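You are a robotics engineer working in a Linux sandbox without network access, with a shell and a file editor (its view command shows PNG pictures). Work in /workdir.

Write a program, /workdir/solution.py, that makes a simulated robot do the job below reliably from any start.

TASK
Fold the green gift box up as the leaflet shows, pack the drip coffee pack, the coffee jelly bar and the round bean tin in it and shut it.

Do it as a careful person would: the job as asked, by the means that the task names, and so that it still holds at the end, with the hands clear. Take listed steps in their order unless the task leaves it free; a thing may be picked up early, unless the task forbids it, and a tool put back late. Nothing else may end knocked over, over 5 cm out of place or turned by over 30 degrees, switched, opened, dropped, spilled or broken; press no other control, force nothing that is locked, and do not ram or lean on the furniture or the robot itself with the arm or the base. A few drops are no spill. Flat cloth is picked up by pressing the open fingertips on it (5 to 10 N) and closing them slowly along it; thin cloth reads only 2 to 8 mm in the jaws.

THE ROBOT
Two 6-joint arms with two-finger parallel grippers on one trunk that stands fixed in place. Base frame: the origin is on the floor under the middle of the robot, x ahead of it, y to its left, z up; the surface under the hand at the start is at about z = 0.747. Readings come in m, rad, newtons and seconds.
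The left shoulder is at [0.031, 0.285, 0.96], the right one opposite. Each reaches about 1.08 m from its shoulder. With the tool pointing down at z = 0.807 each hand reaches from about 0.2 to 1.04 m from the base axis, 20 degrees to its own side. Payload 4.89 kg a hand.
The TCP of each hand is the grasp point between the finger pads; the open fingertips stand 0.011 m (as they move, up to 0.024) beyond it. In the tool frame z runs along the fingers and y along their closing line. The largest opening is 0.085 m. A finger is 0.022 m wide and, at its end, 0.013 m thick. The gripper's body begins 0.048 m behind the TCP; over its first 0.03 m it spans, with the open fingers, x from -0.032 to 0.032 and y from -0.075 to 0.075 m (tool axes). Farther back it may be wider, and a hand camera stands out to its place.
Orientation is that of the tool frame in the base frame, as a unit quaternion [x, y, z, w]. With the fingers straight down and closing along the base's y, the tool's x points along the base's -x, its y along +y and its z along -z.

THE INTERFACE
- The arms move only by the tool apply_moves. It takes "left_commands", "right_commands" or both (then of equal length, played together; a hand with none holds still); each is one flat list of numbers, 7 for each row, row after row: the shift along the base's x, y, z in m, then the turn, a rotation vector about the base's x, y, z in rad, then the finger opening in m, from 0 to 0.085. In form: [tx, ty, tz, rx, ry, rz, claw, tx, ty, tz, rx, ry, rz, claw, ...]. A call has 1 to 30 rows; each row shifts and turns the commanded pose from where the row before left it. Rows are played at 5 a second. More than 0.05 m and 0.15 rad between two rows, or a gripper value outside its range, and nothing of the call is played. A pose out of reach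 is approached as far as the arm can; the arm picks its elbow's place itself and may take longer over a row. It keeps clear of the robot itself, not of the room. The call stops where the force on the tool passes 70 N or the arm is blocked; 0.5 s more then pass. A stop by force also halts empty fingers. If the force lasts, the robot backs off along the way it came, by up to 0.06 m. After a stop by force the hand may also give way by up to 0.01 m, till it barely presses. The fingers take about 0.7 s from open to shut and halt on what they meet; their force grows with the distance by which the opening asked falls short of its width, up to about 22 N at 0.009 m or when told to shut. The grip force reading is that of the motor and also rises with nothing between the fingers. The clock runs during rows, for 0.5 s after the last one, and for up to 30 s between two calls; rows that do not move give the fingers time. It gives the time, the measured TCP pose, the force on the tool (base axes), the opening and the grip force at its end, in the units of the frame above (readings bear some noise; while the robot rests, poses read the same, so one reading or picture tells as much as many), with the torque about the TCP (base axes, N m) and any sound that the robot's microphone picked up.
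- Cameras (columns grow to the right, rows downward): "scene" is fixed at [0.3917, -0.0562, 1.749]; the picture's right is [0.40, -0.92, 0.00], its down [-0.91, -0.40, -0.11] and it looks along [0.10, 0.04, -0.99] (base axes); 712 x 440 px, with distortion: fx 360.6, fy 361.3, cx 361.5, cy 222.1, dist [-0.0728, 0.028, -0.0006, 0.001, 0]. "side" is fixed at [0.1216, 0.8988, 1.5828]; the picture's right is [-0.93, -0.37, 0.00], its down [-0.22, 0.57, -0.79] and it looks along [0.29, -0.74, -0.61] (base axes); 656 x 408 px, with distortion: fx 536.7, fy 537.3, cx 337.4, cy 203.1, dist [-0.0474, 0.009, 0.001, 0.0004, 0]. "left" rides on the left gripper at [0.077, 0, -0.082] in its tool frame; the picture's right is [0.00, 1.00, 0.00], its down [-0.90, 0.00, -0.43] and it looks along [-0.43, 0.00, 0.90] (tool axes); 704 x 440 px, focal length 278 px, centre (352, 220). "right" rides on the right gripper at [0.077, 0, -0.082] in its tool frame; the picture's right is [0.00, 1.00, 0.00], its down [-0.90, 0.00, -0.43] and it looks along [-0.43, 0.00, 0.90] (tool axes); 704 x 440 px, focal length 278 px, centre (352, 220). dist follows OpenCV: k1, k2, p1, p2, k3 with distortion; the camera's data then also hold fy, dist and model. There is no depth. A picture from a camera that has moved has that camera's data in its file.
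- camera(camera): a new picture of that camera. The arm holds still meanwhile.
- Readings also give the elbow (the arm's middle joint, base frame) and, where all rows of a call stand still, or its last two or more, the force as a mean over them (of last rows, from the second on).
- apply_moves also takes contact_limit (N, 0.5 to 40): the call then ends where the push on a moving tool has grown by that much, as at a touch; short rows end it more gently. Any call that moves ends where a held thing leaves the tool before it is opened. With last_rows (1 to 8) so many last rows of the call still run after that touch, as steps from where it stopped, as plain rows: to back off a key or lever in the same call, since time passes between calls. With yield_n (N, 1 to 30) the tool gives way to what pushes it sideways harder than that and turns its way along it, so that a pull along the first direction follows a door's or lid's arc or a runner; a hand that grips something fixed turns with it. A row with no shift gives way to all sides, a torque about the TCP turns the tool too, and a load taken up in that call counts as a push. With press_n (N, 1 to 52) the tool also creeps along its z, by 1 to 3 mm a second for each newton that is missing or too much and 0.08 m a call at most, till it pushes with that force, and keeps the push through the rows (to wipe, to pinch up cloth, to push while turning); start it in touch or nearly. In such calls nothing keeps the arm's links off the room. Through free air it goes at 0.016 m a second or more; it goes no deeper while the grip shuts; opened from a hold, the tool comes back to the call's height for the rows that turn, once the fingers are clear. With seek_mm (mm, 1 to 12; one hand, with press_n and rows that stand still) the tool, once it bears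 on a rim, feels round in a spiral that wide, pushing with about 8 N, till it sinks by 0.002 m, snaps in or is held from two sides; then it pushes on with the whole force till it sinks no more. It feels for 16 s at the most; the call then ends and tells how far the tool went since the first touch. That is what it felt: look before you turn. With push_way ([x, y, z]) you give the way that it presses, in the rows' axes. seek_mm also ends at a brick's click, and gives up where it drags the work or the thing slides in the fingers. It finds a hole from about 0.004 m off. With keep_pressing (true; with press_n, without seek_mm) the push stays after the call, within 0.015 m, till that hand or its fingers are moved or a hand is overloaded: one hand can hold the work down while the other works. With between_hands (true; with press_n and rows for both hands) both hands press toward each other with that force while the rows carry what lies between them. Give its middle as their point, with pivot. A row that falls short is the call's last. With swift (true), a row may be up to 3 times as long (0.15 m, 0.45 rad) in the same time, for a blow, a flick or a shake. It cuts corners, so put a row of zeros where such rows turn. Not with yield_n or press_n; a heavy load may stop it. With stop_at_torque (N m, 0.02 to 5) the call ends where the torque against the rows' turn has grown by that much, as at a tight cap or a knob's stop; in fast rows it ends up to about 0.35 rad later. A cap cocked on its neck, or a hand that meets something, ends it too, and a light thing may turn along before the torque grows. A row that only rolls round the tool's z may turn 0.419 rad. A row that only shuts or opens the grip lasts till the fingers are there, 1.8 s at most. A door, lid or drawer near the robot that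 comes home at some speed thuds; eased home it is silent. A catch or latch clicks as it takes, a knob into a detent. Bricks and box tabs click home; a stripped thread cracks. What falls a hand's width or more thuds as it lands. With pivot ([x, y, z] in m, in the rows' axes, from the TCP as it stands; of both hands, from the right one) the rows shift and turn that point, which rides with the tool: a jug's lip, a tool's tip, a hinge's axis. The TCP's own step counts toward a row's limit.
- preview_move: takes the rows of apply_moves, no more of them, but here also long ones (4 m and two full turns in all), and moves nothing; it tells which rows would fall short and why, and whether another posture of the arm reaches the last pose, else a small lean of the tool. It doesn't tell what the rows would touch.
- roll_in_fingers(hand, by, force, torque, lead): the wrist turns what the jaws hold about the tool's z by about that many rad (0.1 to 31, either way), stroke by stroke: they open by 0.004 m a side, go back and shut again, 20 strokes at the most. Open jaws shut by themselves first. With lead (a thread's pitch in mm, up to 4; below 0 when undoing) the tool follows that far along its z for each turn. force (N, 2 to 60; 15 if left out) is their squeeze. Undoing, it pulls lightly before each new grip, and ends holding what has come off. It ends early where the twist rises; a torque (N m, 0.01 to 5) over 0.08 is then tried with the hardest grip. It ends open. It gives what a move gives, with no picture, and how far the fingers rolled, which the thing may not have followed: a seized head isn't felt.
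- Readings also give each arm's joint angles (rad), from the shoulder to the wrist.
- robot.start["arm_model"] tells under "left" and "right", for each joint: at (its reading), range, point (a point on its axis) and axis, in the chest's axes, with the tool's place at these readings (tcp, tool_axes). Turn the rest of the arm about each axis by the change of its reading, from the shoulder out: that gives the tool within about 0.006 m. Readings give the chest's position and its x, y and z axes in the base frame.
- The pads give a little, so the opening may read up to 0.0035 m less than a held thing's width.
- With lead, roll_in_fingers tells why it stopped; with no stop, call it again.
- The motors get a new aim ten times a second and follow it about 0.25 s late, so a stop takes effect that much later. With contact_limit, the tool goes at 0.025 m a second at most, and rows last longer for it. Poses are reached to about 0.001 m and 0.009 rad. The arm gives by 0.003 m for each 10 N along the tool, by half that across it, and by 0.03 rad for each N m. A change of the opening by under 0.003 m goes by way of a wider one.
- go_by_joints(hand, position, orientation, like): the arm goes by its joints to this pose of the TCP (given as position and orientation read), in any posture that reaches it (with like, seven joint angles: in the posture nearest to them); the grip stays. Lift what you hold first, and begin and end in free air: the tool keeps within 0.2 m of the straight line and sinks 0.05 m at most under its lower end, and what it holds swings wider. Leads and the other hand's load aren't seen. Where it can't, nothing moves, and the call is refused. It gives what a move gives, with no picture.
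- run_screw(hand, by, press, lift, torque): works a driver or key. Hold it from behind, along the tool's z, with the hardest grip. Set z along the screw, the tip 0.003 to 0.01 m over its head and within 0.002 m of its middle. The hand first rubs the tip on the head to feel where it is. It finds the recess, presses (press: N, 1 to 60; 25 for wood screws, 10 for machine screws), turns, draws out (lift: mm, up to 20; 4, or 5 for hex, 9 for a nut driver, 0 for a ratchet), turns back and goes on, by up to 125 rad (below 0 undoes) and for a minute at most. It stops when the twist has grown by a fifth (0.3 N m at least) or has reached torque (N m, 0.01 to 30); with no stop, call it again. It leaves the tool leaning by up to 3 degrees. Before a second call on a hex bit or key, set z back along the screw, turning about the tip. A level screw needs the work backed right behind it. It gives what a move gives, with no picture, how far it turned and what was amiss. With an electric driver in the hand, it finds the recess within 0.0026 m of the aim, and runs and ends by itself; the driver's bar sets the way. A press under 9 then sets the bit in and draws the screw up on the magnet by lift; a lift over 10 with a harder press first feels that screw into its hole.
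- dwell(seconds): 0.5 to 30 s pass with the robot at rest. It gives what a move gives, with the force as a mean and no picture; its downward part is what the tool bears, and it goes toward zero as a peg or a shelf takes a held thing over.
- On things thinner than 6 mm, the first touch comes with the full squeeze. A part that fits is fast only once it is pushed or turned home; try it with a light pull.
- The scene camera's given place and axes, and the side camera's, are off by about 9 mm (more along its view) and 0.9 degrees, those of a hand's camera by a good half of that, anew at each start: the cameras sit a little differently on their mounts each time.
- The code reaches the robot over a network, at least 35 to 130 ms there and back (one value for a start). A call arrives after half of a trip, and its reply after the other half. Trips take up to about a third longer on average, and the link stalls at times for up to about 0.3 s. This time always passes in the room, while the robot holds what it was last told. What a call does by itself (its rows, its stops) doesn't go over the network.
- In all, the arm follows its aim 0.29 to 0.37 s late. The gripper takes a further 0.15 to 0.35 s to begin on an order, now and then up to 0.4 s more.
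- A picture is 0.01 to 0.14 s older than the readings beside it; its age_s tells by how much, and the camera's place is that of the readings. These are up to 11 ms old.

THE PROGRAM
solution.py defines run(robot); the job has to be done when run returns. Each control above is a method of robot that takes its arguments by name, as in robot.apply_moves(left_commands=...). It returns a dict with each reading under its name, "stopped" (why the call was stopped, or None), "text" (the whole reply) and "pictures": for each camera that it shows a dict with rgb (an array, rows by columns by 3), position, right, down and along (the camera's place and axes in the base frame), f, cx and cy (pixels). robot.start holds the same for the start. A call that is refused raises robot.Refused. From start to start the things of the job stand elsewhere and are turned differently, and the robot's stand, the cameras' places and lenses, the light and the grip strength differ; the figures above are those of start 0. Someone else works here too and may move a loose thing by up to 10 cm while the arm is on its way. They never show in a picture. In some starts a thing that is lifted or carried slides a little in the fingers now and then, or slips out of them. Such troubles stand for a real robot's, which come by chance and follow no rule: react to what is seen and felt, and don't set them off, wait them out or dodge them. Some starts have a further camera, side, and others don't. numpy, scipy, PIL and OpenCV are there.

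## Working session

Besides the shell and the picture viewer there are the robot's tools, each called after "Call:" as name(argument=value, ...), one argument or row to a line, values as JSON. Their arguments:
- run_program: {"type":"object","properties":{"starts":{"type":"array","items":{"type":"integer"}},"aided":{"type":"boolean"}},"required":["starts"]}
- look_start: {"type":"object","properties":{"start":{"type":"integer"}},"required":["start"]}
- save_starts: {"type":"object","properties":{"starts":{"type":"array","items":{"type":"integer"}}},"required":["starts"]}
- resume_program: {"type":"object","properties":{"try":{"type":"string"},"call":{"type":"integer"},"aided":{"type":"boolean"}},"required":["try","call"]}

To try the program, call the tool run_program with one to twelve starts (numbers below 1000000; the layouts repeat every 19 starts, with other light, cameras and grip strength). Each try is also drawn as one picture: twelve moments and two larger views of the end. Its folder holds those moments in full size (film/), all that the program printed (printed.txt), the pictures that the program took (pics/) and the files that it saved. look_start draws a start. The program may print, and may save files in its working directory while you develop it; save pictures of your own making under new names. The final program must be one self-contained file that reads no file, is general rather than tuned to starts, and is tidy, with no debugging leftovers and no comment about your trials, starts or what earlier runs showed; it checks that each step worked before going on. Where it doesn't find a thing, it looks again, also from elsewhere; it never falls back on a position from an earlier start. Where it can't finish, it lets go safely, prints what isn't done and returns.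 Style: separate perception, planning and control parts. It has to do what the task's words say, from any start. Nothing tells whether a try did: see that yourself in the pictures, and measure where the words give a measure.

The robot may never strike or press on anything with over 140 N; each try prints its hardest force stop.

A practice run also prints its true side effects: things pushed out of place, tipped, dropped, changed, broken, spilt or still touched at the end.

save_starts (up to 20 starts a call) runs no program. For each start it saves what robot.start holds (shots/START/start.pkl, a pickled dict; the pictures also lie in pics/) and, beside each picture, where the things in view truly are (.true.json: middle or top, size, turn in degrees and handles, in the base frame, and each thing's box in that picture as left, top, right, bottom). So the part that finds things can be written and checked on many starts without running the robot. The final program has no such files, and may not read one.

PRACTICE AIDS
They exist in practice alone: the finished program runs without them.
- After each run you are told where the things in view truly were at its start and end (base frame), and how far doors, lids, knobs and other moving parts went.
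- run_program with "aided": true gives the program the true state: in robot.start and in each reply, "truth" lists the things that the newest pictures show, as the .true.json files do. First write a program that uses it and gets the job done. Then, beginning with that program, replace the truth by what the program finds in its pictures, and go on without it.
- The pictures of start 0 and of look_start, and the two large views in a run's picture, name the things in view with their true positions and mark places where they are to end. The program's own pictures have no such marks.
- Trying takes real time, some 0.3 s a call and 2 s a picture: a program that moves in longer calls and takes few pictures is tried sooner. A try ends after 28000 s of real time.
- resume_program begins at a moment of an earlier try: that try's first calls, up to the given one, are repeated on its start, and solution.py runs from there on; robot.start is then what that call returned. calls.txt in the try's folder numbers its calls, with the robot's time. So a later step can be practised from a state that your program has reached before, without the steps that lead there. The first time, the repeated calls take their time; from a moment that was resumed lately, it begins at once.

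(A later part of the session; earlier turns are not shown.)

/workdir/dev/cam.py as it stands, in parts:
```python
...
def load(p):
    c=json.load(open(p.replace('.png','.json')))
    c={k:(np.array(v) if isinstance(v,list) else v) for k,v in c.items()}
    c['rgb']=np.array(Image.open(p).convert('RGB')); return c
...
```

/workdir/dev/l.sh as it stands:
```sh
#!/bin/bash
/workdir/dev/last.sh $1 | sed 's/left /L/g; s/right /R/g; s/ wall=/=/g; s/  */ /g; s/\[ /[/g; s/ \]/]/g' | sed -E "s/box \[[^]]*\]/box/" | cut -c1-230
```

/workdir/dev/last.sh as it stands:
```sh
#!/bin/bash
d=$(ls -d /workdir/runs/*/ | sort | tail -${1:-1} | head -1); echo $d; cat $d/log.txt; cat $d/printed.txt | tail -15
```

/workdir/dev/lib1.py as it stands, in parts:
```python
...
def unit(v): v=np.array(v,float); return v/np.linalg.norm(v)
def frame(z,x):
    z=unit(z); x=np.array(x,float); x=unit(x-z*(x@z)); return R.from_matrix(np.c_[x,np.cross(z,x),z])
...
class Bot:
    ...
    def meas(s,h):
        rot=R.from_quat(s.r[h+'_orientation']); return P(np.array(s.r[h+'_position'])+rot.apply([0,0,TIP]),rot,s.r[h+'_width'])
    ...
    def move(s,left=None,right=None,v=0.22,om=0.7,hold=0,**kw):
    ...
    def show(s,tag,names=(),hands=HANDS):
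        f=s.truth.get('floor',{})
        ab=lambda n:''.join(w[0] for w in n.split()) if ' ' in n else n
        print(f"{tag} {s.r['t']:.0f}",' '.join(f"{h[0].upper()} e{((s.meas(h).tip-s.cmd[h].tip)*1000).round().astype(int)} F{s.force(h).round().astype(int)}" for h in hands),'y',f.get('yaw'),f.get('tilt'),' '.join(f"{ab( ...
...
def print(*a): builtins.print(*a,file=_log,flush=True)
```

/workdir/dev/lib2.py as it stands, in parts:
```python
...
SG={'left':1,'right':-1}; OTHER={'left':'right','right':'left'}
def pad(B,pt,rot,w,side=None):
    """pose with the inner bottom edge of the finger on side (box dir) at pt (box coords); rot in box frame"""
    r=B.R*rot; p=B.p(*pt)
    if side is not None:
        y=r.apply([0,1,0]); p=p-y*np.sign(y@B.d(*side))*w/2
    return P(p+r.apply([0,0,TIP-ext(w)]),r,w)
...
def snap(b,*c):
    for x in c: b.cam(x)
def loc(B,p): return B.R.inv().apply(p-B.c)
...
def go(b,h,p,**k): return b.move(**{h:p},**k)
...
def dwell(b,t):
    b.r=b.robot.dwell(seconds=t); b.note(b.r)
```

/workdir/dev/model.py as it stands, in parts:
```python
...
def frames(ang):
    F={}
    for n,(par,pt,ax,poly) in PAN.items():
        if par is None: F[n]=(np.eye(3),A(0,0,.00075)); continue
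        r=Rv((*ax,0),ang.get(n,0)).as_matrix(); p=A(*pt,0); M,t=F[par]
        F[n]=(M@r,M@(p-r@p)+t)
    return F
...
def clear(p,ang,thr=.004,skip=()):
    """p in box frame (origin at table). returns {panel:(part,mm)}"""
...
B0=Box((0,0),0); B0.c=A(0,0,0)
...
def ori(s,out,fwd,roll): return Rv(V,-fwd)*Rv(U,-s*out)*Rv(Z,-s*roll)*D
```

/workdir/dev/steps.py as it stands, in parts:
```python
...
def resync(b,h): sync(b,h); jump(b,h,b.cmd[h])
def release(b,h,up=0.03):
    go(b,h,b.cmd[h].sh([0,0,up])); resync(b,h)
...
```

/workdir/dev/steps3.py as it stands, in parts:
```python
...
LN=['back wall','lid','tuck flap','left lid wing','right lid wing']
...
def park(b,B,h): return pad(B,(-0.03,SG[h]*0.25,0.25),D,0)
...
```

View /workdir/dev/scenes0.png

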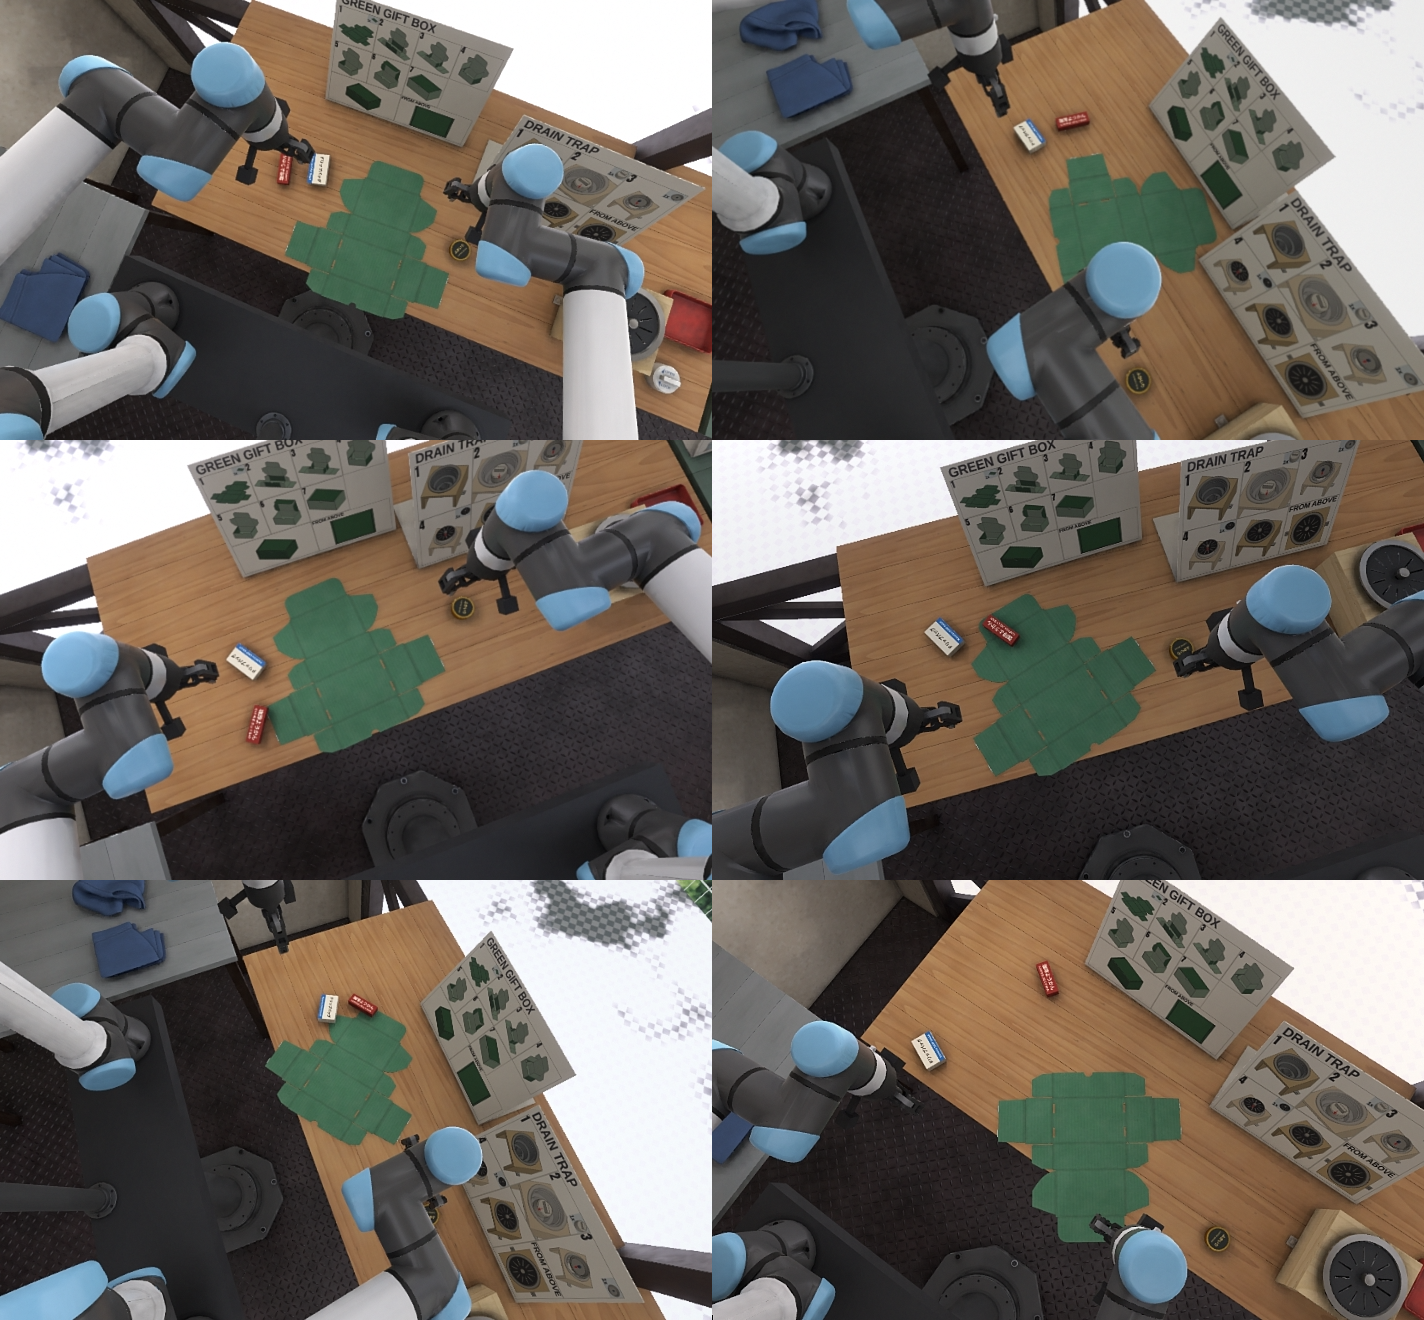

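```bash
cd /workdir
cat > dev/steps4.py <<'E'
exec(open('/workdir/dev/steps3.py').read())
_m=open('/workdir/dev/model.py').read().split('\n',2)[2]
exec(_m)
def on(B,an,n,pt,z,x,w=0.0):
    M,t=frames(an)[n]; return pad(B,M@A(*pt)+t,R.from_matrix(M)*frame(z,x),w)
BASE=dict(front=90,back=90,Lfe=90,Rfe=90,Lbe=90,Rbe=90,Lout=90,Rout=90,Ltop=90,Rtop=90,Lin=90,Rin=90)
WN=['front wall','back wall','left wall top','right wall top','left inner wall','right inner wall']
def home(b):
    B=tb(b)
    at=lambda h,z,v=0.088: pad(B,(0.0,SG[h]*v,z),ori(SG[h],15,12,0),0)
    b.move(*[[at(h,0.2,0.2),at(h,0.09)] for h in HANDS]); b.move(*[at(h,0.072) for h in HANDS],v=0.05)
    for h in HANDS:
        for f in(8,16,25):
            go(b,h,b.cmd[h],hold=6,press_n=f,push_way=[0,0,-1]); b.show(f'home{f}',WN,[h]); print(loc(B,b.meas(h).tip))
        release(b,h)
    b.move(*[at(h,0.2,0.2) for h in HANDS]); snap(b,'scene'); b.show('free',WN)
def fork(B,h,back,phi,om,w,up=0,lam=5):
    s=SG[h]; n=h[0].upper()+'wing'; l=rad(lam)
    return on(B,dict(back=back,lid=phi,**{n:om}),n,(0.190+up,s*0.1155,0),(-np.cos(l),-s*np.sin(l),0),(0,s,0),w)
def wings(b,top=100):
    B=tb(b); bk=ang(b,'back wall'); f0=ang(b,'lid')
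    two=lambda q,**k: b.move(*[[fork(B,h,bk,*x) for x in q] for h in HANDS],**k)
    b.move(*[pad(B,(0,SG[h]*0.2,0.25),D,0.04) for h in HANDS])
    two([(f0,0,0.04,0.06),(f0,0,0.04,0.03)]); two([(f0,0,0.04)],v=0.1); two([(f0,0,0.005)],hold=3); b.show('fork',LN)
    two([(f0,o,0.005) for o in(20,40,60,80,top)],v=0.1,om=0.6); snap(b,'scene'); b.show('fold',LN)
    two([(f0,94,0.005)]); two([(f0,94,0.0)],hold=3); b.show('pinch',LN); print(b.r['left_width'],b.r['right_width'])
    two([(f,94,0.0) for f in(15,30)],v=0.08); b.show('30',LN)
    two([(f,93,0.0) for f in(38,45)],v=0.08); dwell(b,6); snap(b,'scene'); b.show('45',LN)
    two([(45,93,0.012)],hold=3); b.show('open',LN)
    two([(45,93,0.012,0.05)],v=0.08); two([(45,93,0.012,0.11)]); b.move(*[park(b,B,h) for h in HANDS]); snap(b,'scene'); b.show('free',LN)
E
cat > solution.py <<'E'
exec(open('/workdir/dev/steps4.py').read())
def run(robot):
    b=Bot(robot); home(b); wings(b); snap(b,'left','right')
E
cat > /tmp/t.py <<'E'
exec(open('/workdir/dev/steps4.py').read())
import builtins; print=builtins.print
for x in [(0,0,0.04,0.03),(0,0,0.04),(0,40,0.005),(0,80,.005),(0,100,.005),(0,110,.005),(30,94,0),(45,93,0),(45,93,.012),(45,93,.012,.05)]:
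    an=dict(BASE,lid=x[0],Lwing=x[1]); print(x,clear(fork(B0,'left',90,*x),an))
E
python3 /tmp/t.py; python3 - <<'E'
import json,glob,numpy as np
for s in range(19):
    T={}
    for f in glob.glob(f'/workdir/shots/{s}/pics/*.true.json'):
        d=json.load(open(f)); d=d if isinstance(d,list) else d.get('things',d)
        for t in d: T[t['name']]=t
    if s==0: print([k for k in T if 'gift box ' not in k])
    g=lambda n:(np.round(T[n].get('centre',T[n].get('top'))[:2],2).tolist()) if n in T else None
    print(s,g('green gift box'),round(T['green gift box']['yaw']+90),[g(n) for n in('drip coffee pack','coffee jelly bar','round bean tin')],[(k[:12],g(k),T[k].get('yaw')) for k in T if 'leaflet' in k or 'sheet' in k],T['green gift box']['centre'][2])
E
```

```text
(0, 0, 0.04, 0.03) 
(0, 0, 0.04) 
(0, 40, 0.005) Lwing:tip++1.7
(0, 80, 0.005) Lwing:tip++1.7
(0, 100, 0.005) tuck:body-4.1 Lwing:tip++1.7
(0, 110, 0.005) tuck:body-9.5 Lwing:tip++1.7
(30, 94, 0) tuck:body-0.3 Lwing:tip+-0.8
(45, 93, 0) tuck:body+0.5 Lwing:tip+-0.8
(45, 93, 0.012) tuck:body+0.5
(45, 93, 0.012, 0.05) 
['green gift box', 'drip coffee pack', 'coffee jelly bar', 'round bean tin', 'leaflet']
0 [0.39, -0.06] 3 [[0.58, 0.17], [0.55, 0.26], [0.52, -0.28]] [('leaflet', [0.76, -0.46], -90.0)] 0.748
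1 [0.69, -0.02] -18 [[0.65, 0.31], [0.78, 0.3], [0.58, -0.37]] [] 0.748
2 [0.58, 0.06] 4 [[0.73, 0.29], [0.58, 0.31], [0.68, -0.26]] [] 0.748
3 [0.64, 0.1] 18 [[0.88, 0.34], [0.85, 0.2], [0.69, -0.2]] [] 0.748
4 [0.59, 0.08] 37 [[0.66, 0.33], [0.76, 0.3], [0.69, -0.34]] [('leaflet', [0.91, -0.41], -90.0)] 0.748
5 [0.72, 0.02] 215 [[0.63, 0.45], [0.96, 0.32], [0.66, -0.38]] [] 0.748
6 [0.68, 0.07] 44 [[0.8, 0.4], [0.89, 0.4], [0.77, -0.2]] [] 0.748
7 [0.7, 0.03] 21 [[0.67, 0.37], [0.81, 0.26], [0.64, -0.4]] [] 0.748
8 [0.71, 0.16] 29 [[0.71, 0.47], [0.88, 0.33], [0.7, -0.23]] [] 0.748
9 [0.75, -0.03] 7 [[0.82, 0.25], [0.68, 0.32], [0.79, -0.32]] [] 0.748
10 [0.68, -0.05] -8 [[0.66, 0.26], [0.72, 0.35], [0.62, -0.37]] [] 0.748
11 [0.5, 0.05] -8 [[0.68, 0.52], [0.65, 0.38], [0.5, -0.28]] [] 0.748
12 [0.66, 0.08] -6 [[0.75, 0.35], [0.85, 0.25], [0.71, -0.4]] [] 0.748
13 [0.72, 0.08] -39 [[0.65, 0.27], [0.86, 0.33], [0.73, -0.37]] [] 0.748
14 [0.75, -0.01] 54 [[0.67, 0.21], [0.82, 0.33], [0.71, -0.3]] [] 0.748
15 [0.58, 0.05] 12 [[0.55, 0.46], [0.46, 0.26], [0.53, -0.24]] [] 0.748
16 [0.6, 0.02] -22 [[0.55, 0.32], [0.68, 0.27], [0.53, -0.25]] [] 0.748
17 [0.61, 0.08] 15 [[0.59, 0.32], [0.78, 0.15], [0.6, -0.22]] [] 0.748
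18 [0.55, 0.04] -59 [[0.64, 0.28], [0.49, 0.37], [0.6, -0.31]] [] 0.748
```

Call:
resume_program(
  try="runs/029_start15",
  call=222,
  aided=true,
)

```text
start 15: the program crashed; ended at 386 s after 16 calls; force stops 0; side effects: trap leaflet was pushed out of place; picture: runs/030_start15/film.png
truly, at the start (base frame, m): green gift box middle [0.583, 0.046, 0.748], turned -78.0 degrees; drip coffee pack middle [0.548, 0.461, 0.758], turned -125.0 degrees; green gift box inside top [0.587, 0.047, 0.749], turned -78.0 degrees; coffee jelly bar middle [0.465, 0.262, 0.757], turned -102.0 degrees; round bean tin middle [0.531, -0.242, 0.758], turned 24.0 degrees; green gift box right front ear middle [0.521, -0.082, 0.748], turned to -0.0 degrees (shut 90.0, open 0.0); green gift box right outer wall middle [0.608, -0.074, 0.748], turned to -0.0 degrees (shut 90.0, open 0.0); green gift box right wall top middle [0.615, -0.108, 0.748], turned to 0.0 degrees (shut 90.0, open 0.0); green gift box right inner wall middle [0.622, -0.141, 0.748], turned to 0.0 degrees (shut 90.0, open 0.0); green gift box front wall middle [0.497, 0.028, 0.748], turned to 0.0 degrees (shut 90.0, open 0.0); green gift box right back ear middle [0.691, -0.047, 0.748], turned to 0.0 degrees (shut 90.0, open 0.0); green gift box back wall middle [0.669, 0.064, 0.748], turned to -0.0 degrees (shut 90.0, open 0.0); green gift box left inner wall middle [0.544, 0.233, 0.748], turned to 0.0 degrees (shut 90.0, open 0.0); green gift box right lid wing middle [0.777, -0.023, 0.748], turned to 0.0 degrees (shut 90.0, open 0.0); green gift box left front ear middle [0.475, 0.14, 0.748], turned to -0.0 degrees (shut 90.0, open 0.0); green gift box left wall top middle [0.551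, 0.2, 0.748], turned to 0.0 degrees (shut 90.0, open 0.0)
truly, at the end (base frame, m): green gift box middle [0.587, 0.042, 0.748], turned -78.0 degrees; drip coffee pack middle [0.578, 0.092, 0.76], turned -168.0 degrees; green gift box inside top [0.591, 0.042, 0.749], turned -78.0 degrees; coffee jelly bar middle [0.599, -0.012, 0.759], turned -166.0 degrees; round bean tin middle [0.588, 0.03, 0.76], turned 23.0 degrees; green gift box right lid wing middle [0.678, -0.048, 0.867], turned to -0.9 degrees (shut 90.0, open 0.0); green gift box left lid wing middle [0.632, 0.161, 0.867], turned to 0.0 degrees (shut 90.0, open 0.0); green gift box right wall top middle [0.606, -0.045, 0.812], turned to 88.4 degrees (shut 90.0, open 0.0); green gift box left wall top middle [0.568, 0.128, 0.812], turned to 88.1 degrees (shut 90.0, open 0.0); green gift box right outer wall middle [0.606, -0.047, 0.78], turned to 89.6 degrees (shut 90.0, open 0.0); green gift box left outer wall middle [0.568, 0.131, 0.78], turned to 89.6 degrees (shut 90.0, open 0.0); green gift box tuck flap middle [0.665, 0.059, 0.949], turned to 0.2 degrees (shut 90.0, open 0.0); green gift box right inner wall middle [0.605, -0.042, 0.781], turned to 91.0 degrees (shut 90.0, open 0.0); green gift box left inner wall middle [0.569, 0.126, 0.781], turned to 91.3 degrees (shut 90.0, open 0.0); green gift box right front ear middle [0.575, -0.052, 0.779], turned to 89.5 degrees (shut 90.0, open 0.0); green gift box right back ear middle [0.64, -0.038, 0.781], turned to 89.5 degrees (shut 90.0, open 0.0)
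truly, parts that move: green gift box right front ear turns from 90 (shut) to 0 (open) degrees: -0 at the start, -0 to 89.7 on the way, 89.5 at the end; green gift box right outer wall turns from 90 (shut) to 0 (open) degrees: -0 at the start, -0 to 90.2 on the way, 89.6 at the end; green gift box right wall top turns from 90 (shut) to 0 (open) degrees: 0 at the start, 0 to 96.4 on the way, 88.4 at the end; green gift box right inner wall turns from 90 (shut) to 0 (open) degrees: 0 at the start, 0 to 97.9 on the way, 91 at the end; green gift box front wall turns from 90 (shut) to 0 (open) degrees: 0 at the start, 0 to 90.8 on the way, 89.2 at the end; green gift box right back ear turns from 90 (shut) to 0 (open) degrees: 0 at the start, 0 to 90.5 on the way, 89.5 at the end; green gift box back wall turns from 90 (shut) to 0 (open) degrees: -0 at the start, -0 to 87 on the way, 83.9 at the end; green gift box left inner wall turns from 90 (shut) to 0 (open) degrees: 0 at the start, 0 to 92.4 on the way, 91.3 at the end
Traceback (most recent call last):
  File "solution.py", line 3, in run
    b=Bot(robot); home(b); wings(b); snap(b,'left','right')
                           ~~~~~^^^
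  File "<string>", line 21, in wings
  File "<string>", line 12, in ang
KeyError: 'back wall'
```

```bash
cd /workdir; dev/l.sh | grep -v "hardest press"; cat runs/030_start15/calls.txt | tail -18 | tr '\n' ';'
```

```text
/workdir/runs/030_start15/
 >> heard: click, click
home8 370 L e[0 0 0] F[-1 0 7] y -78.0 0 lwt=88 rwt=83 liw=91 riw=96
[0.0007 0.0883 0.068]
home16 372 L e[0 0 0] F[-4 1 16] y -78.0 0 lwt=88 rwt=83 liw=91 riw=96
[0.0008 0.0878 0.0678]
home25 374 L e[0 0 0] F[-3 -1 25] y -78.0 0 lwt=88 rwt=83 liw=91 riw=96
[0.0009 0.0877 0.0678]
 >> heard: click, click
home8 378 R e[0 0 0] F[-2 0 8] y -78.0 0 lwt=88 rwt=88 liw=91 riw=91
[0.0013 -0.0882 0.068]
home16 380 R e[0 0 0] F[-3 -1 17] y -78.0 0 lwt=88 rwt=88 liw=91 riw=91
[0.0014 -0.0878 0.0679]
home25 382 R e[0 0 0] F[-3 -1 26] y -78.0 0 lwt=88 rwt=88 liw=91 riw=91
[0.0015 -0.0876 0.0678]
free 386 L e[0 0 -1] F[0 0 0] R e[0 0 0] F[0 0 -1] y -78.0 0 lwt=88 rwt=88 liw=91 riw=91
Traceback (most recent call last):
 File "solution.py", line 3, in run
 b=Bot(robot); home(b); wings(b); snap(b,'left','right')
 ~~~~~^^^
 File "<string>", line 21, in wings
 File "<string>", line 12, in ang
KeyError: 'back wall'
221 364.1 s apply_moves;222 365.0 s go_by_joints;223 365.0 s camera;224 367.2 s apply_moves;225 368.2 s apply_moves;226 370.3 s apply_moves;227 372.4 s apply_moves;228 374.5 s apply_moves;229 375.4 s apply_moves;230 376.2 s go_by_joints;231 378.3 s apply_moves;232 380.4 s apply_moves;233 382.5 s apply_moves;234 383.4 s apply_moves;235 384.3 s go_by_joints;236 385.8 s apply_moves;237 385.8 s camera;238 385.9 s camera;
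```

```bash
cd /workdir; cat >> dev/steps4.py <<'E'
def ang(b,n): return b.truth[n]['now'] if n in b.truth else {'back wall':84,'front wall':89}.get(n,0)
E
cat > solution.py <<'E'
exec(open('/workdir/dev/steps4.py').read())
def run(robot):
    b=Bot(robot); wings(b); snap(b,'left','right')
E
```

```text
(no output)
```

Call:
resume_program(
  try="runs/030_start15",
  call=236,
  aided=true,
)

```text
start 15: the program ran to its end; ended at 416 s after 20 calls; force stops 0; side effects: trap leaflet was pushed out of place; picture: runs/031_start15/film.png
truly, at the start (base frame, m): green gift box middle [0.583, 0.046, 0.748], turned -78.0 degrees; drip coffee pack middle [0.548, 0.461, 0.758], turned -125.0 degrees; green gift box inside top [0.587, 0.047, 0.749], turned -78.0 degrees; coffee jelly bar middle [0.465, 0.262, 0.757], turned -102.0 degrees; round bean tin middle [0.531, -0.242, 0.758], turned 24.0 degrees; green gift box right front ear middle [0.521, -0.082, 0.748], turned to -0.0 degrees (shut 90.0, open 0.0); green gift box right outer wall middle [0.608, -0.074, 0.748], turned to -0.0 degrees (shut 90.0, open 0.0); green gift box right wall top middle [0.615, -0.108, 0.748], turned to 0.0 degrees (shut 90.0, open 0.0); green gift box right inner wall middle [0.622, -0.141, 0.748], turned to 0.0 degrees (shut 90.0, open 0.0); green gift box front wall middle [0.497, 0.028, 0.748], turned to 0.0 degrees (shut 90.0, open 0.0); green gift box right back ear middle [0.691, -0.047, 0.748], turned to 0.0 degrees (shut 90.0, open 0.0); green gift box back wall middle [0.669, 0.064, 0.748], turned to -0.0 degrees (shut 90.0, open 0.0); green gift box left inner wall middle [0.544, 0.233, 0.748], turned to 0.0 degrees (shut 90.0, open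 0.0); green gift box right lid wing middle [0.777, -0.023, 0.748], turned to 0.0 degrees (shut 90.0, open 0.0); green gift box left front ear middle [0.475, 0.14, 0.748], turned to -0.0 degrees (shut 90.0, open 0.0); green gift box left wall top middle [0.551, 0.2, 0.748], turned to 0.0 degrees (shut 90.0, open 0.0)
truly, at the end (base frame, m): green gift box middle [0.539, 0.03, 0.748], turned -76.0 degrees; drip coffee pack middle [0.529, 0.081, 0.76], turned -166.0 degrees; green gift box inside top [0.543, 0.031, 0.749], turned -76.0 degrees; coffee jelly bar middle [0.552, -0.023, 0.759], turned -164.0 degrees; round bean tin middle [0.541, 0.019, 0.76], turned 25.0 degrees; green gift box right lid wing middle [0.586, -0.058, 0.86], turned to 52.4 degrees (shut 90.0, open 0.0); green gift box left lid wing middle [0.538, 0.13, 0.86], turned to 52.4 degrees (shut 90.0, open 0.0); green gift box tuck flap middle [0.557, 0.035, 0.945], turned to 0.2 degrees (shut 90.0, open 0.0); green gift box right wall top middle [0.561, -0.056, 0.812], turned to 88.4 degrees (shut 90.0, open 0.0); green gift box left wall top middle [0.517, 0.116, 0.812], turned to 88.1 degrees (shut 90.0, open 0.0); green gift box right outer wall middle [0.562, -0.058, 0.78], turned to 89.6 degrees (shut 90.0, open 0.0); green gift box left outer wall middle [0.517, 0.119, 0.78], turned to 89.6 degrees (shut 90.0, open 0.0); green gift box right inner wall middle [0.56, -0.053, 0.781], turned to 91.0 degrees (shut 90.0, open 0.0); green gift box right back ear middle [0.592, -0.048, 0.779], turned to 89.5 degrees (shut 90.0, open 0.0); green gift box left back ear middle [0.549, 0.124, 0.779], turned to 89.5 degrees (shut 90.0, open 0.0); green gift box left inner wall middle [0.518, 0.114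, 0.781], turned to 91.3 degrees (shut 90.0, open 0.0)
truly, parts that move: green gift box right front ear turns from 90 (shut) to 0 (open) degrees: -0 at the start, -0 to -0 on the way, -0 at the end; green gift box right outer wall turns from 90 (shut) to 0 (open) degrees: -0 at the start, -0 to 90 on the way, 89.6 at the end; green gift box right wall top turns from 90 (shut) to 0 (open) degrees: 0 at the start, 0 to 88.4 on the way, 88.4 at the end; green gift box right inner wall turns from 90 (shut) to 0 (open) degrees: 0 at the start, 0 to 95.9 on the way, 91 at the end; green gift box front wall turns from 90 (shut) to 0 (open) degrees: 0 at the start, 0 to 0 on the way, 0 at the end; green gift box right back ear turns from 90 (shut) to 0 (open) degrees: 0 at the start, 0 to 90.4 on the way, 89.5 at the end; green gift box back wall turns from 90 (shut) to 0 (open) degrees: -0 at the start, -0 to -0 on the way, -0 at the end; green gift box left inner wall turns from 90 (shut) to 0 (open) degrees: 0 at the start, 0 to 92.4 on the way, 91.3 at the end
```

```bash
cd /workdir; dev/l.sh | grep -v "hardest press"; cat runs/031_start15/calls.txt | tail -4 | tr '\n' ';'
```

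```text
/workdir/runs/031_start15/
fork 393 L e[0 -1 1] F[0 0 0] R e[0 0 0] F[-1 0 0] y -78.0 0 lid=-1 tf=0 llw=0 rlw=-1
fold 397 L e[0 0 0] F[0 0 0] R e[0 0 1] F[0 0 0] y -78.0 0 lid=0 tf=0 llw=98 rlw=100
pinch 400 L e[1 0 0] F[-1 4 0] R e[1 0 1] F[0 -3 0] y -78.0 0 lid=-0 tf=0 llw=94 rlw=94
0.002 0.002
30 401 L e[1 0 2] F[0 4 1] R e[1 0 2] F[0 -5 1] y -78.0 0 lid=27 tf=0 llw=94 rlw=95
45 409 L e[0 0 1] F[-1 0 0] R e[0 0 1] F[0 0 1] y -78.0 0 lid=42 tf=0 llw=93 rlw=93
open 411 L e[0 0 1] F[-1 -1 0] R e[1 0 0] F[1 0 0] y -78.0 0 lid=36 tf=0 llw=87 rlw=87
free 416 L e[0 -1 2] F[0 -1 0] R e[-1 0 1] F[0 0 0] y -76.0 0 lid=18 tf=0 llw=52 rlw=52
253 415.6 s apply_moves;254 415.6 s camera;255 415.7 s camera;256 415.8 s camera;
```

```bash
cd /workdir; ls runs/031_start15/film runs/031_start15/pics | tr '\n' ' '; python3 - <<'E'
from PIL import Image
import glob
fs=sorted(glob.glob('/workdir/runs/031_start15/film/*.png'))[5:12]
ims=[Image.open(f) for f in fs]; print(ims[0].size)
W,H=ims[0].size
out=Image.new('RGB',(4*330,2*330))
for i,im in enumerate(ims): out.paste(im.crop((int(W*.46)-83,int(H*.5)-83,int(W*.46)+82,int(H*.5)+82)).resize((330,330),Image.LANCZOS),(i%4*330,i//4*330))
out.save('/workdir/dev/m.png')
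E
```

```text
runs/031_start15/film: 00_364s.png 01_383s.png 02_383s.png 03_386s.png 04_386s.png 05_397s.png 06_397s.png 07_409s.png 08_409s.png 09_416s.png 10_416s.png 11_416s.png  runs/031_start15/pics: 284_scene.json 284_scene.png 290_scene.json 290_scene.png 296_scene.json 296_scene.png 301_scene.json 301_scene.png 302_left.json 302_left.png 303_right.json 303_right.png (640, 400)
```

View /workdir/dev/m.png

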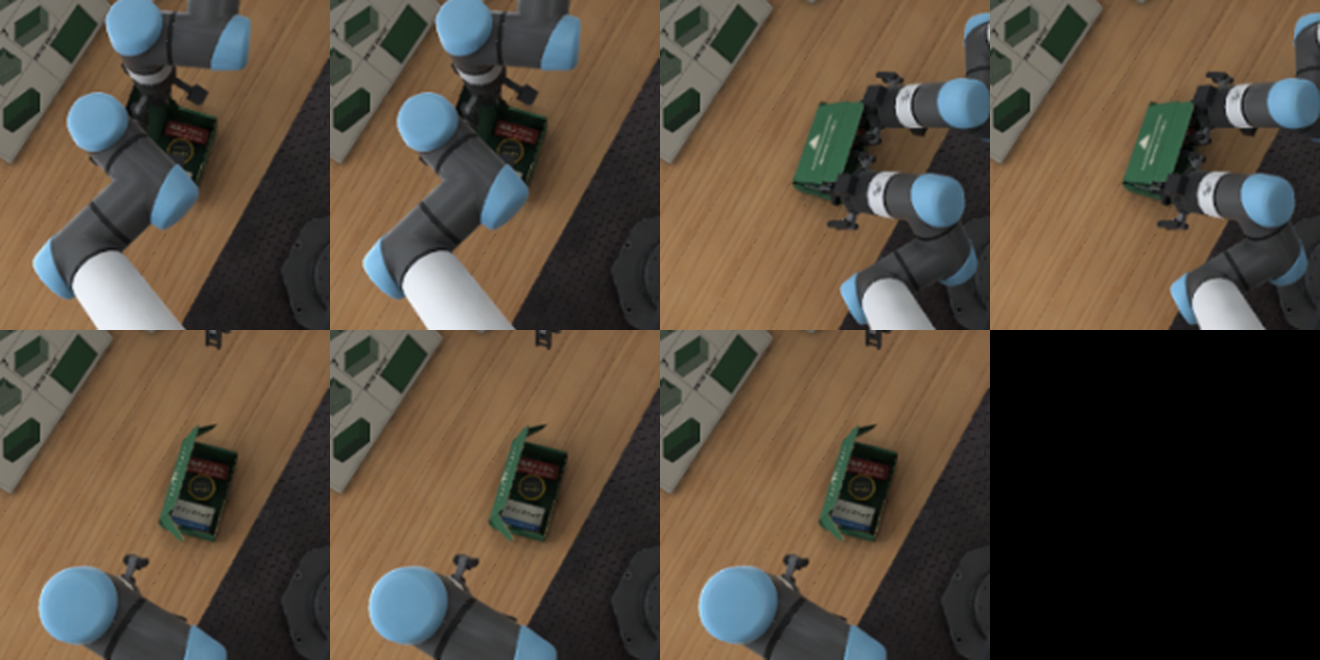

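```bash
cd /workdir; cat >> dev/steps4.py <<'E'
def wings(b,top=100):
    B=tb(b); bk=ang(b,'back wall'); f0=ang(b,'lid'); e=90-bk
    two=lambda q,**k: b.move(*[[fork(B,h,bk,*x) for x in q] for h in HANDS],**k)
    b.move(*[pad(B,(0,SG[h]*0.2,0.25),D,0.04) for h in HANDS])
    two([(f0,0,0.04,0.06),(f0,0,0.04,0.03)]); two([(f0,0,0.04)],v=0.1); two([(f0,0,0.005)],hold=3)
    two([(f0,o,0.005) for o in(20,40,60,80,top)],v=0.1,om=0.6)
    two([(f0,94,0.005)]); two([(f0,94,0.0)],hold=3)
    two([(f+e,94,0.0) for f in(10,20,30,38)],v=0.08); snap(b,'scene'); b.show('38',LN)
    def leave(h,f):
        s=SG[h]; q=lambda up,dv: fork(B,h,bk,f+e,93,0.03,up).sh(B.d(0,s*dv,0))
        go(b,h,q(0,0.001),hold=2); go(b,h,q(0,0.008),v=0.05); go(b,h,[q(0.045,0.008),q(0.06,0.09)],v=0.12)
    leave('left',38); snap(b,'scene'); b.show('one',LN)
    prop(b,B,'left'); snap(b,'scene'); b.show('prop',LN)
    go(b,'right',fork(B,'right',bk,44+e,94,0.0),v=0.05); dwell(b,4); b.show('44',LN)
    leave('right',44); snap(b,'scene'); b.show('none',LN)
def prop_pose(B,h,dv=0,dz=0):
    s=SG[h]; rot=ori(s,45,0,0); return pad(B,A(-0.039,s*(0.088+dv),0.0675+dz)+rot.apply([0,-s*0.0065,0])*1,rot,0)
def prop(b,B,h):
    go(b,h,[prop_pose(B,h,0.07,0.03),prop_pose(B,h,0.025,0.004)]); go(b,h,prop_pose(B,h,0,0.003),v=0.05)
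    go(b,h,b.cmd[h],hold=6,press_n=10,push_way=[0,0,-1],keep_pressing=True); print(loc(B,b.meas(h).tip))
def vee(B,h,bk,phi,tau,r,tilt,w,gap=0,v=0.01,side=10):
    s=SG[h]; M,t=frames(dict(back=bk,lid=phi+90-bk,tuck=tau))['tuck']; out=M@A(0,0,-1)
    rot=Rv(V,-tilt)*Rv(U,-s*side)*frame((0,0,-1),(0,s,0))
    p=M@A(0.23+r,s*v,0)+t+out*(0.00075+gap)
    y=rot.apply([0,1,0]); y*=-np.sign(y@U)
    low=min(0,(y*0.0065)@out)-0.011*abs(rot.apply([1,0,0])@out)
    return pad(B,p-out*low,rot,w,-U)
def tuck(b,h='right'):
    B=tb(b); bk=ang(b,'back wall'); o=OTHER[h]; f0=ang(b,'lid')+bk-90; w=0.05
    go(b,h,[vee(B,h,bk,f0,0,0.04,20,w,0.04).sh(B.d(0,SG[h]*0.13,0.02)),vee(B,h,bk,f0,0,0.04,20,w,0.03)])
    go(b,h,[vee(B,h,bk,f,t,0.04,20,w) for f,t in((f0,0),(46,10),(46,30),(46,50))],v=0.08); snap(b,'scene'); b.show('50',LN)
    go(b,h,[vee(B,h,bk,46,t,0.04,20,w) for t in(70,90)],v=0.08); snap(b,'scene'); b.show('90',LN)
    go(b,h,[vee(B,h,bk,46,t,0.04,25,w) for t in(110,125,135)],v=0.08); dwell(b,7); snap(b,'scene'); b.show('135',LN)
    go(b,h,[vee(B,h,bk,46,t,0.037,20,w) for t in(115,95)],v=0.08); b.show('95',LN)
    go(b,o,b.cmd[o].sh(B.d(0,SG[o]*0.006,0.008)),v=0.05); go(b,o,b.cmd[o].sh(B.d(-0.01,SG[o]*0.08,0.04))); resync(b,o); snap(b,'scene',o); b.show('noprop',LN)
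def corner(B,h,bk,phi,tau,r=0.036,v=0.0):
    s=SG[h]; F=frames(dict(back=bk,lid=phi+90-bk,tuck=tau)); M,t=F['tuck']; p=M@A(0.23+r,s*v,-0.00075)+t; M,t=F['lid']; q=M@A(0.23-r,s*v,-0.00075)+t
    y=unit(q-p); return pad(B,(p+q)/2,frame(np.cross(y,V)*-1 if np.cross(y,V)[2]>0 else np.cross(y,V),(0,s,0)),np.linalg.norm(q-p))
def close(b,h='right'):
    B=tb(b); bk=ang(b,'back wall')
    for f,t in((46,110),(52,116),(58,114),(64,108),(68,102)):
        go(b,h,corner(B,h,bk,f,t),v=0.05,hold=2); snap(b,'scene'); b.show(f'{f},{t}',LN,[h])
    p=b.cmd[h]; go(b,h,p.sh([0,0,0.0],0.06),hold=2); go(b,h,p.sh([0,0,0.06],0.06)); snap(b,'scene'); b.show('off',LN,[h])
    top=lambda z,u=-0.03: pad(B,(u,0,z),ori(SG[h],10,10,0),0)
    go(b,h,top(0.13)); go(b,h,top(0.072),v=0.05); go(b,h,b.cmd[h],hold=6,press_n=8,push_way=[0,0,-1],keep_pressing=True); dwell(b,8); snap(b,'scene'); b.show('down',LN,[h])
    release(b,h); go(b,h,park(b,B,h)); snap(b,'scene'); b.show('free',LN); dwell(b,10); snap(b,'scene',*HANDS); b.show('free',LN)
E
cat > solution.py <<'E'
exec(open('/workdir/dev/steps4.py').read())
def run(robot):
    b=Bot(robot); wings(b); tuck(b); close(b)
E
cat > /tmp/t.py <<'E'
exec(open('/workdir/dev/steps4.py').read())
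import builtins; print=builtins.print
W=dict(BASE,back=84,Lwing=88,Rwing=88)
for f in(38,44,48,52): print(f,clear(prop_pose(B0,'left'),dict(W,lid=f+6,tuck=110)))
print(prop_pose(B0,'left').tip)
for t in(0,30,60,90,110,135): print(t,clear(vee(B0,'right',84,46,t,0.04,20,0.05),dict(W,lid=52,tuck=t)))
for f,t in((46,110),(52,116),(58,114),(64,108),(68,102)):
    p=corner(B0,'right',84,f,t); print(f,t,p.tip,p.w,p.rot.apply([0,0,1]),clear(p,dict(W,lid=f+6,tuck=t)),(frames(dict(W,lid=f+6,tuck=t))['tuck'][0]@A(.2865,0,0)+frames(dict(W,lid=f+6,tuck=t))['tuck'][1]))
E
python3 /tmp/t.py
```

```text
38 Lfe:tip++3.5 Lwing:fin-+2.1 Lout:tip++3.0 Ltop:tip++2.0 Lin:tip++3.0
44 Lfe:tip++3.5 Lwing:fin--3.4 Lout:tip++3.0 Ltop:tip++2.0 Lin:tip++3.0
48 Lfe:tip++3.5 Lwing:fin--4.0 Lout:tip++3.0 Ltop:tip++2.0 Lin:tip++3.0
52 Lfe:tip++3.5 Lwing:fin--4.1 Lout:tip++3.0 Ltop:tip++2.0 Lin:tip++3.0
[-0.039   0.0834  0.0721]
0 tuck:fin+-1.8
30 tuck:tip++0.4
60 tuck:tip++0.4
90 lid:tip-+3.6 tuck:tip++0.7
110 tuck:tip++0.5
135 tuck:tip++0.2
46 110 [-0.0105  0.      0.1104] 0.04252623148370882 [ 0.1908  0.     -0.9816] lid:tip-+0.4 tuck:tip++0.0 [-0.0394  0.      0.0892]
52 116 [-0.0132  0.      0.1024] 0.03942625916902538 [ 0.342   0.     -0.9397] lid:tip-+0.4 tuck:tip+-0.0 [-0.0357  0.      0.0769]
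58 114 [-0.0173  0.      0.0943] 0.040472016373000075 [ 0.4226  0.     -0.9063] lid:tip-+0.4 tuck:tip+-0.0 [-0.0385  0.      0.0667]
64 108 [-0.0217  0.      0.0854] 0.043534063656620464 [ 0.4695  0.     -0.8829] lid:tip-+0.4 tuck:tip+-0.0 [-0.044   0.      0.0567]
68 102 [-0.0247  0.      0.0792] 0.04647678709777379 [ 0.4848  0.     -0.8746] lid:tip-+0.5 tuck:tip++0.0 [-0.0491  0.      0.05  ]
```

```bash
cd /workdir; sed -i 's/rot=ori(s,45,0,0); return pad(B,A(-0.039/rot=ori(s,50,0,0); return pad(B,A(-0.035/' dev/steps4.py
cat > /tmp/t.py <<'E'
exec(open('/workdir/dev/steps4.py').read())
import builtins; print=builtins.print
W=dict(BASE,back=84,Lwing=88,Rwing=88)
for f in(32,34,36,38,40,42): print(f,clear(prop_pose(B0,'left'),dict(W,lid=f+6,tuck=110),skip=('Lfe','Lout','Lin')))
E
python3 /tmp/t.py
sed -i 's/for f in(10,20,30,38)\]/for f in(10,20,30,35)]/; s/leave(.left.,38)/leave("left",35)/; s/bk,44+e,94/bk,41+e,94/; s/leave(.right.,44)/leave("right",41)/; s/(46,10),(46,30),(46,50)/(40,10),(40,30),(40,50)/; s/vee(B,h,bk,46,t/vee(B,h,bk,40,t/g; s/((46,110),(52,116)/((40,105),(46,112),(52,116)/' dev/steps4.py
```

```text
32 Ltop:tip++2.0
34 Ltop:tip++2.0
36 Lwing:fin-+2.6 Ltop:tip++2.0
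38 Lwing:fin-+0.3 Ltop:tip++2.0
40 Lwing:fin--1.1 Ltop:tip++2.0
42 Lwing:fin--3.1 Ltop:tip++2.0
```

Call:
resume_program(
  try="runs/030_start15",
  call=236,
  aided=true,
)

```text
start 15: the program ran to its end; ended at 487 s after 68 calls; force stops 0; side effects: trap leaflet was pushed out of place; picture: runs/032_start15/film.png
truly, at the start (base frame, m): green gift box middle [0.583, 0.046, 0.748], turned -78.0 degrees; drip coffee pack middle [0.548, 0.461, 0.758], turned -125.0 degrees; green gift box inside top [0.587, 0.047, 0.749], turned -78.0 degrees; coffee jelly bar middle [0.465, 0.262, 0.757], turned -102.0 degrees; round bean tin middle [0.531, -0.242, 0.758], turned 24.0 degrees; green gift box right front ear middle [0.521, -0.082, 0.748], turned to -0.0 degrees (shut 90.0, open 0.0); green gift box right outer wall middle [0.608, -0.074, 0.748], turned to -0.0 degrees (shut 90.0, open 0.0); green gift box right wall top middle [0.615, -0.108, 0.748], turned to 0.0 degrees (shut 90.0, open 0.0); green gift box right inner wall middle [0.622, -0.141, 0.748], turned to 0.0 degrees (shut 90.0, open 0.0); green gift box front wall middle [0.497, 0.028, 0.748], turned to 0.0 degrees (shut 90.0, open 0.0); green gift box right back ear middle [0.691, -0.047, 0.748], turned to 0.0 degrees (shut 90.0, open 0.0); green gift box back wall middle [0.669, 0.064, 0.748], turned to -0.0 degrees (shut 90.0, open 0.0); green gift box left inner wall middle [0.544, 0.233, 0.748], turned to 0.0 degrees (shut 90.0, open 0.0); green gift box right lid wing middle [0.777, -0.023, 0.748], turned to 0.0 degrees (shut 90.0, open 0.0); green gift box left front ear middle [0.475, 0.14, 0.748], turned to -0.0 degrees (shut 90.0, open 0.0); green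 gift box left wall top middle [0.551, 0.2, 0.748], turned to 0.0 degrees (shut 90.0, open 0.0)
truly, at the end (base frame, m): green gift box middle [0.542, -0.017, 0.748], turned -175.0 degrees; drip coffee pack middle [0.595, -0.021, 0.76], turned 91.0 degrees; coffee jelly bar middle [0.483, -0.021, 0.759], turned 93.0 degrees; round bean tin middle [0.531, -0.018, 0.76], turned -74.0 degrees; green gift box tuck flap middle [0.537, 0.042, 0.856], turned to 72.0 degrees (shut 90.0, open 0.0); green gift box front wall middle [0.537, 0.039, 0.78], turned to 89.7 degrees (shut 90.0, open 0.0); green gift box right front ear middle [0.451, 0.006, 0.779], turned to 89.5 degrees (shut 90.0, open 0.0); green gift box lid middle [0.543, -0.026, 0.843], turned to 54.6 degrees (shut 90.0, open 0.0); green gift box right wall top middle [0.454, -0.025, 0.812], turned to 96.8 degrees (shut 90.0, open 0.0); green gift box right lid wing middle [0.437, -0.036, 0.844], turned to -2.2 degrees (shut 90.0, open 0.0); green gift box right outer wall middle [0.452, -0.026, 0.78], turned to 89.6 degrees (shut 90.0, open 0.0); green gift box left wall top middle [0.631, -0.009, 0.812], turned to 96.8 degrees (shut 90.0, open 0.0); green gift box left inner wall middle [0.628, -0.009, 0.78], turned to 83.3 degrees (shut 90.0, open 0.0); green gift box left lid wing middle [0.649, -0.016, 0.844], turned to -2.1 degrees (shut 90.0, open 0.0); green gift box left outer wall middle [0.633, -0.008, 0.78], turned to 89.6 degrees (shut 90.0, open 0.0); green gift box back wall middle [0.548, -0.072, 0.78], turned to 91.2 degrees (shut 90.0, open 0.0)
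truly, parts that move: green gift box right front ear turns from 90 (shut) to 0 (open) degrees: -0 at the start, -0 to 89.5 on the way, 89.5 at the end; green gift box right outer wall turns from 90 (shut) to 0 (open) degrees: -0 at the start, -0 to 89.6 on the way, 89.6 at the end; green gift box right wall top turns from 90 (shut) to 0 (open) degrees: 0 at the start, 0 to 97.1 on the way, 96.8 at the end; green gift box right inner wall turns from 90 (shut) to 0 (open) degrees: 0 at the start, 0 to 91 on the way, 83.2 at the end; green gift box front wall turns from 90 (shut) to 0 (open) degrees: 0 at the start, 0 to 89.7 on the way, 89.7 at the end; green gift box right back ear turns from 90 (shut) to 0 (open) degrees: 0 at the start, 0 to 89.5 on the way, 89.5 at the end; green gift box back wall turns from 90 (shut) to 0 (open) degrees: -0 at the start, -0 to 91.2 on the way, 91.2 at the end; green gift box left inner wall turns from 90 (shut) to 0 (open) degrees: 0 at the start, 0 to 91.3 on the way, 83.3 at the end
```

```bash
cd /workdir; dev/l.sh | grep -v "hardest press"
```

```text
/workdir/runs/032_start15/
38 402 L e[1 0 2] F[0 4 2] R e[1 0 2] F[-1 -4 3] y -78.0 0 lid=37 tf=0 llw=94 rlw=94
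one 406 L e[0 0 1] F[0 0 0] R e[1 0 2] F[0 -2 4] y -78.0 0 bw=88 lid=37 tf=0 llw=87 rlw=94
[-0.0343 0.0837 0.0715]
prop 412 L e[0 0 0] F[-2 -1 10] R e[1 0 2] F[0 0 3] y -78.0 0 bw=88 lid=37 tf=0 llw=87 rlw=94
44 417 L e[0 0 -1] F[-2 0 8] R e[1 0 5] F[5 0 11] y -78.0 0 bw=88 lid=37 tf=0 llw=88 rlw=94
none 422 L e[0 0 0] F[-2 0 11] R e[0 0 1] F[0 1 1] y -78.0 0 bw=88 lid=19 tf=0 llw=52 rlw=53
50 428 L e[1 0 0] F[1 -2 11] R e[0 -1 1] F[1 0 2] y -88.0 0 bw=88 lid=25 tf=83 llw=52 rlw=52
90 430 L e[1 0 0] F[2 -1 10] R e[6 2 18] F[9 6 31] y -88.0 0 bw=88 lid=26 tf=103 llw=48 rlw=49
135 438 L e[0 -1 0] F[-1 -1 8] R e[1 0 2] F[0 -1 4] y -91.0 0 bw=89 lid=27 tf=160 llw=36 rlw=38
95 440 L e[0 0 0] F[-2 2 9] R e[1 -1 1] F[3 -4 4] y -96.0 1 bw=89 lid=28 tf=145 llw=33 rlw=35
noprop 443 L e[0 0 0] F[0 0 0] R e[0 0 1] F[-1 -1 3] y -94.0 0 bw=90 lid=29 tf=143 llw=30 rlw=30
STOP stopped in row 6 (Rhand): the held thing Lthe tool; the commanded pose is now the measured one
 >> stopped in row 6 (Rhand): the held thing Lthe tool; the commanded pose is now the measured one
40,105 446 R e[0 0 0] F[0 0 3] y -93.0 0 bw=90 lid=40 tf=116 llw=16 rlw=16
46,112 448 R e[0 0 0] F[1 0 2] y -93.0 0 bw=91 lid=38 tf=116 llw=19 rlw=19
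STOP stopped in row 3 (Rhand): the held thing Lthe tool; the commanded pose is now the measured one
 >> stopped in row 3 (Rhand): the held thing Lthe tool; the commanded pose is now the measured one
52,116 449 R e[0 0 0] F[1 1 0] y -93.0 0 bw=91 lid=44 tf=126 llw=11 rlw=11
58,114 451 R e[0 0 0] F[1 0 1] y -93.0 0 bw=91 lid=51 tf=121 llw=6 rlw=6
64,108 453 R e[0 0 0] F[0 -1 2] y -94.0 0 bw=91 lid=59 tf=120 llw=1 rlw=1
68,102 454 R e[-1 0 0] F[1 0 2] y -94.0 0 bw=91 lid=63 tf=114 llw=-1 rlw=-1
off 457 R e[-1 1 0] F[0 0 1] y -94.0 0 bw=91 lid=33 tf=96 llw=18 rlw=18
STOP stopped in row 12 (Rhand): the held thing Lthe tool; the commanded pose is now the measured one
 >> stopped in row 12 (Rhand): the held thing Lthe tool; the commanded pose is now the measured one
down 473 R e[0 0 -1] F[-2 2 7] y -175.0 0 bw=91 lid=87 tf=47 llw=4 rlw=-18
free 477 L e[0 0 0] F[-1 0 0] R e[-1 0 0] F[0 1 0] y -175.0 0 bw=91 lid=55 tf=72 llw=-8 rlw=-2
free 487 L e[0 0 0] F[1 0 0] R e[-1 0 0] F[-1 -1 1] y -175.0 0 bw=91 lid=55 tf=72 llw=-2 rlw=-2
```

```bash
cd /workdir; cat >> dev/steps4.py <<'E'
def wings(b,top=100):
    B=tb(b); bk=ang(b,'back wall'); f0=ang(b,'lid'); e=90-bk; up=0.009
    two=lambda q,**k: b.move(*[[fork(B,h,bk,*x) for x in q] for h in HANDS],**k)
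    b.move(*[pad(B,(0,SG[h]*0.2,0.25),D,0.04) for h in HANDS])
    two([(f0,0,0.04,0.06),(f0,0,0.04,0.03)]); two([(f0,0,0.04,up)],v=0.1); two([(f0,0,0.005,up)],hold=3)
    two([(f0,o,0.005,up) for o in(20,40,60,80,top)],v=0.1,om=0.6)
    two([(f0,94,0.005,up)]); two([(f0,94,0.0,up)],hold=3)
    two([(f+e,93,0.0,up) for f in(10,20,30,40,50,59)],v=0.08); dwell(b,8); snap(b,'scene'); b.show('59',LN)
    two([(f+e,93,0.0,up) for f in(48,38)],v=0.08)
    q=lambda u,dv: [fork(B,h,bk,38+e,93,0.03,up+u).sh(B.d(0,SG[h]*dv,0)) for h in HANDS]
    b.move(*q(0,0.001),hold=2); b.move(*q(0,0.008),v=0.05); b.show('open',LN); b.move(*q(0.04,0.008),v=0.1); b.move(*q(0.055,0.09)); snap(b,'scene'); b.show('none',LN)
    assert ang(b,'left lid wing')>75
    B=tb(b); prop(b,B,'left'); snap(b,'scene'); b.show('prop',LN)
def prop_pose(B,h,dv=0,dz=0):
    s=SG[h]; rot=ori(s,50,0,0); return pad(B,A(-0.038,s*(0.088+dv),0.0675+dz)+rot.apply([0,-s*0.0065,0])*1,rot,0)
E
```

```text
(no output)
```

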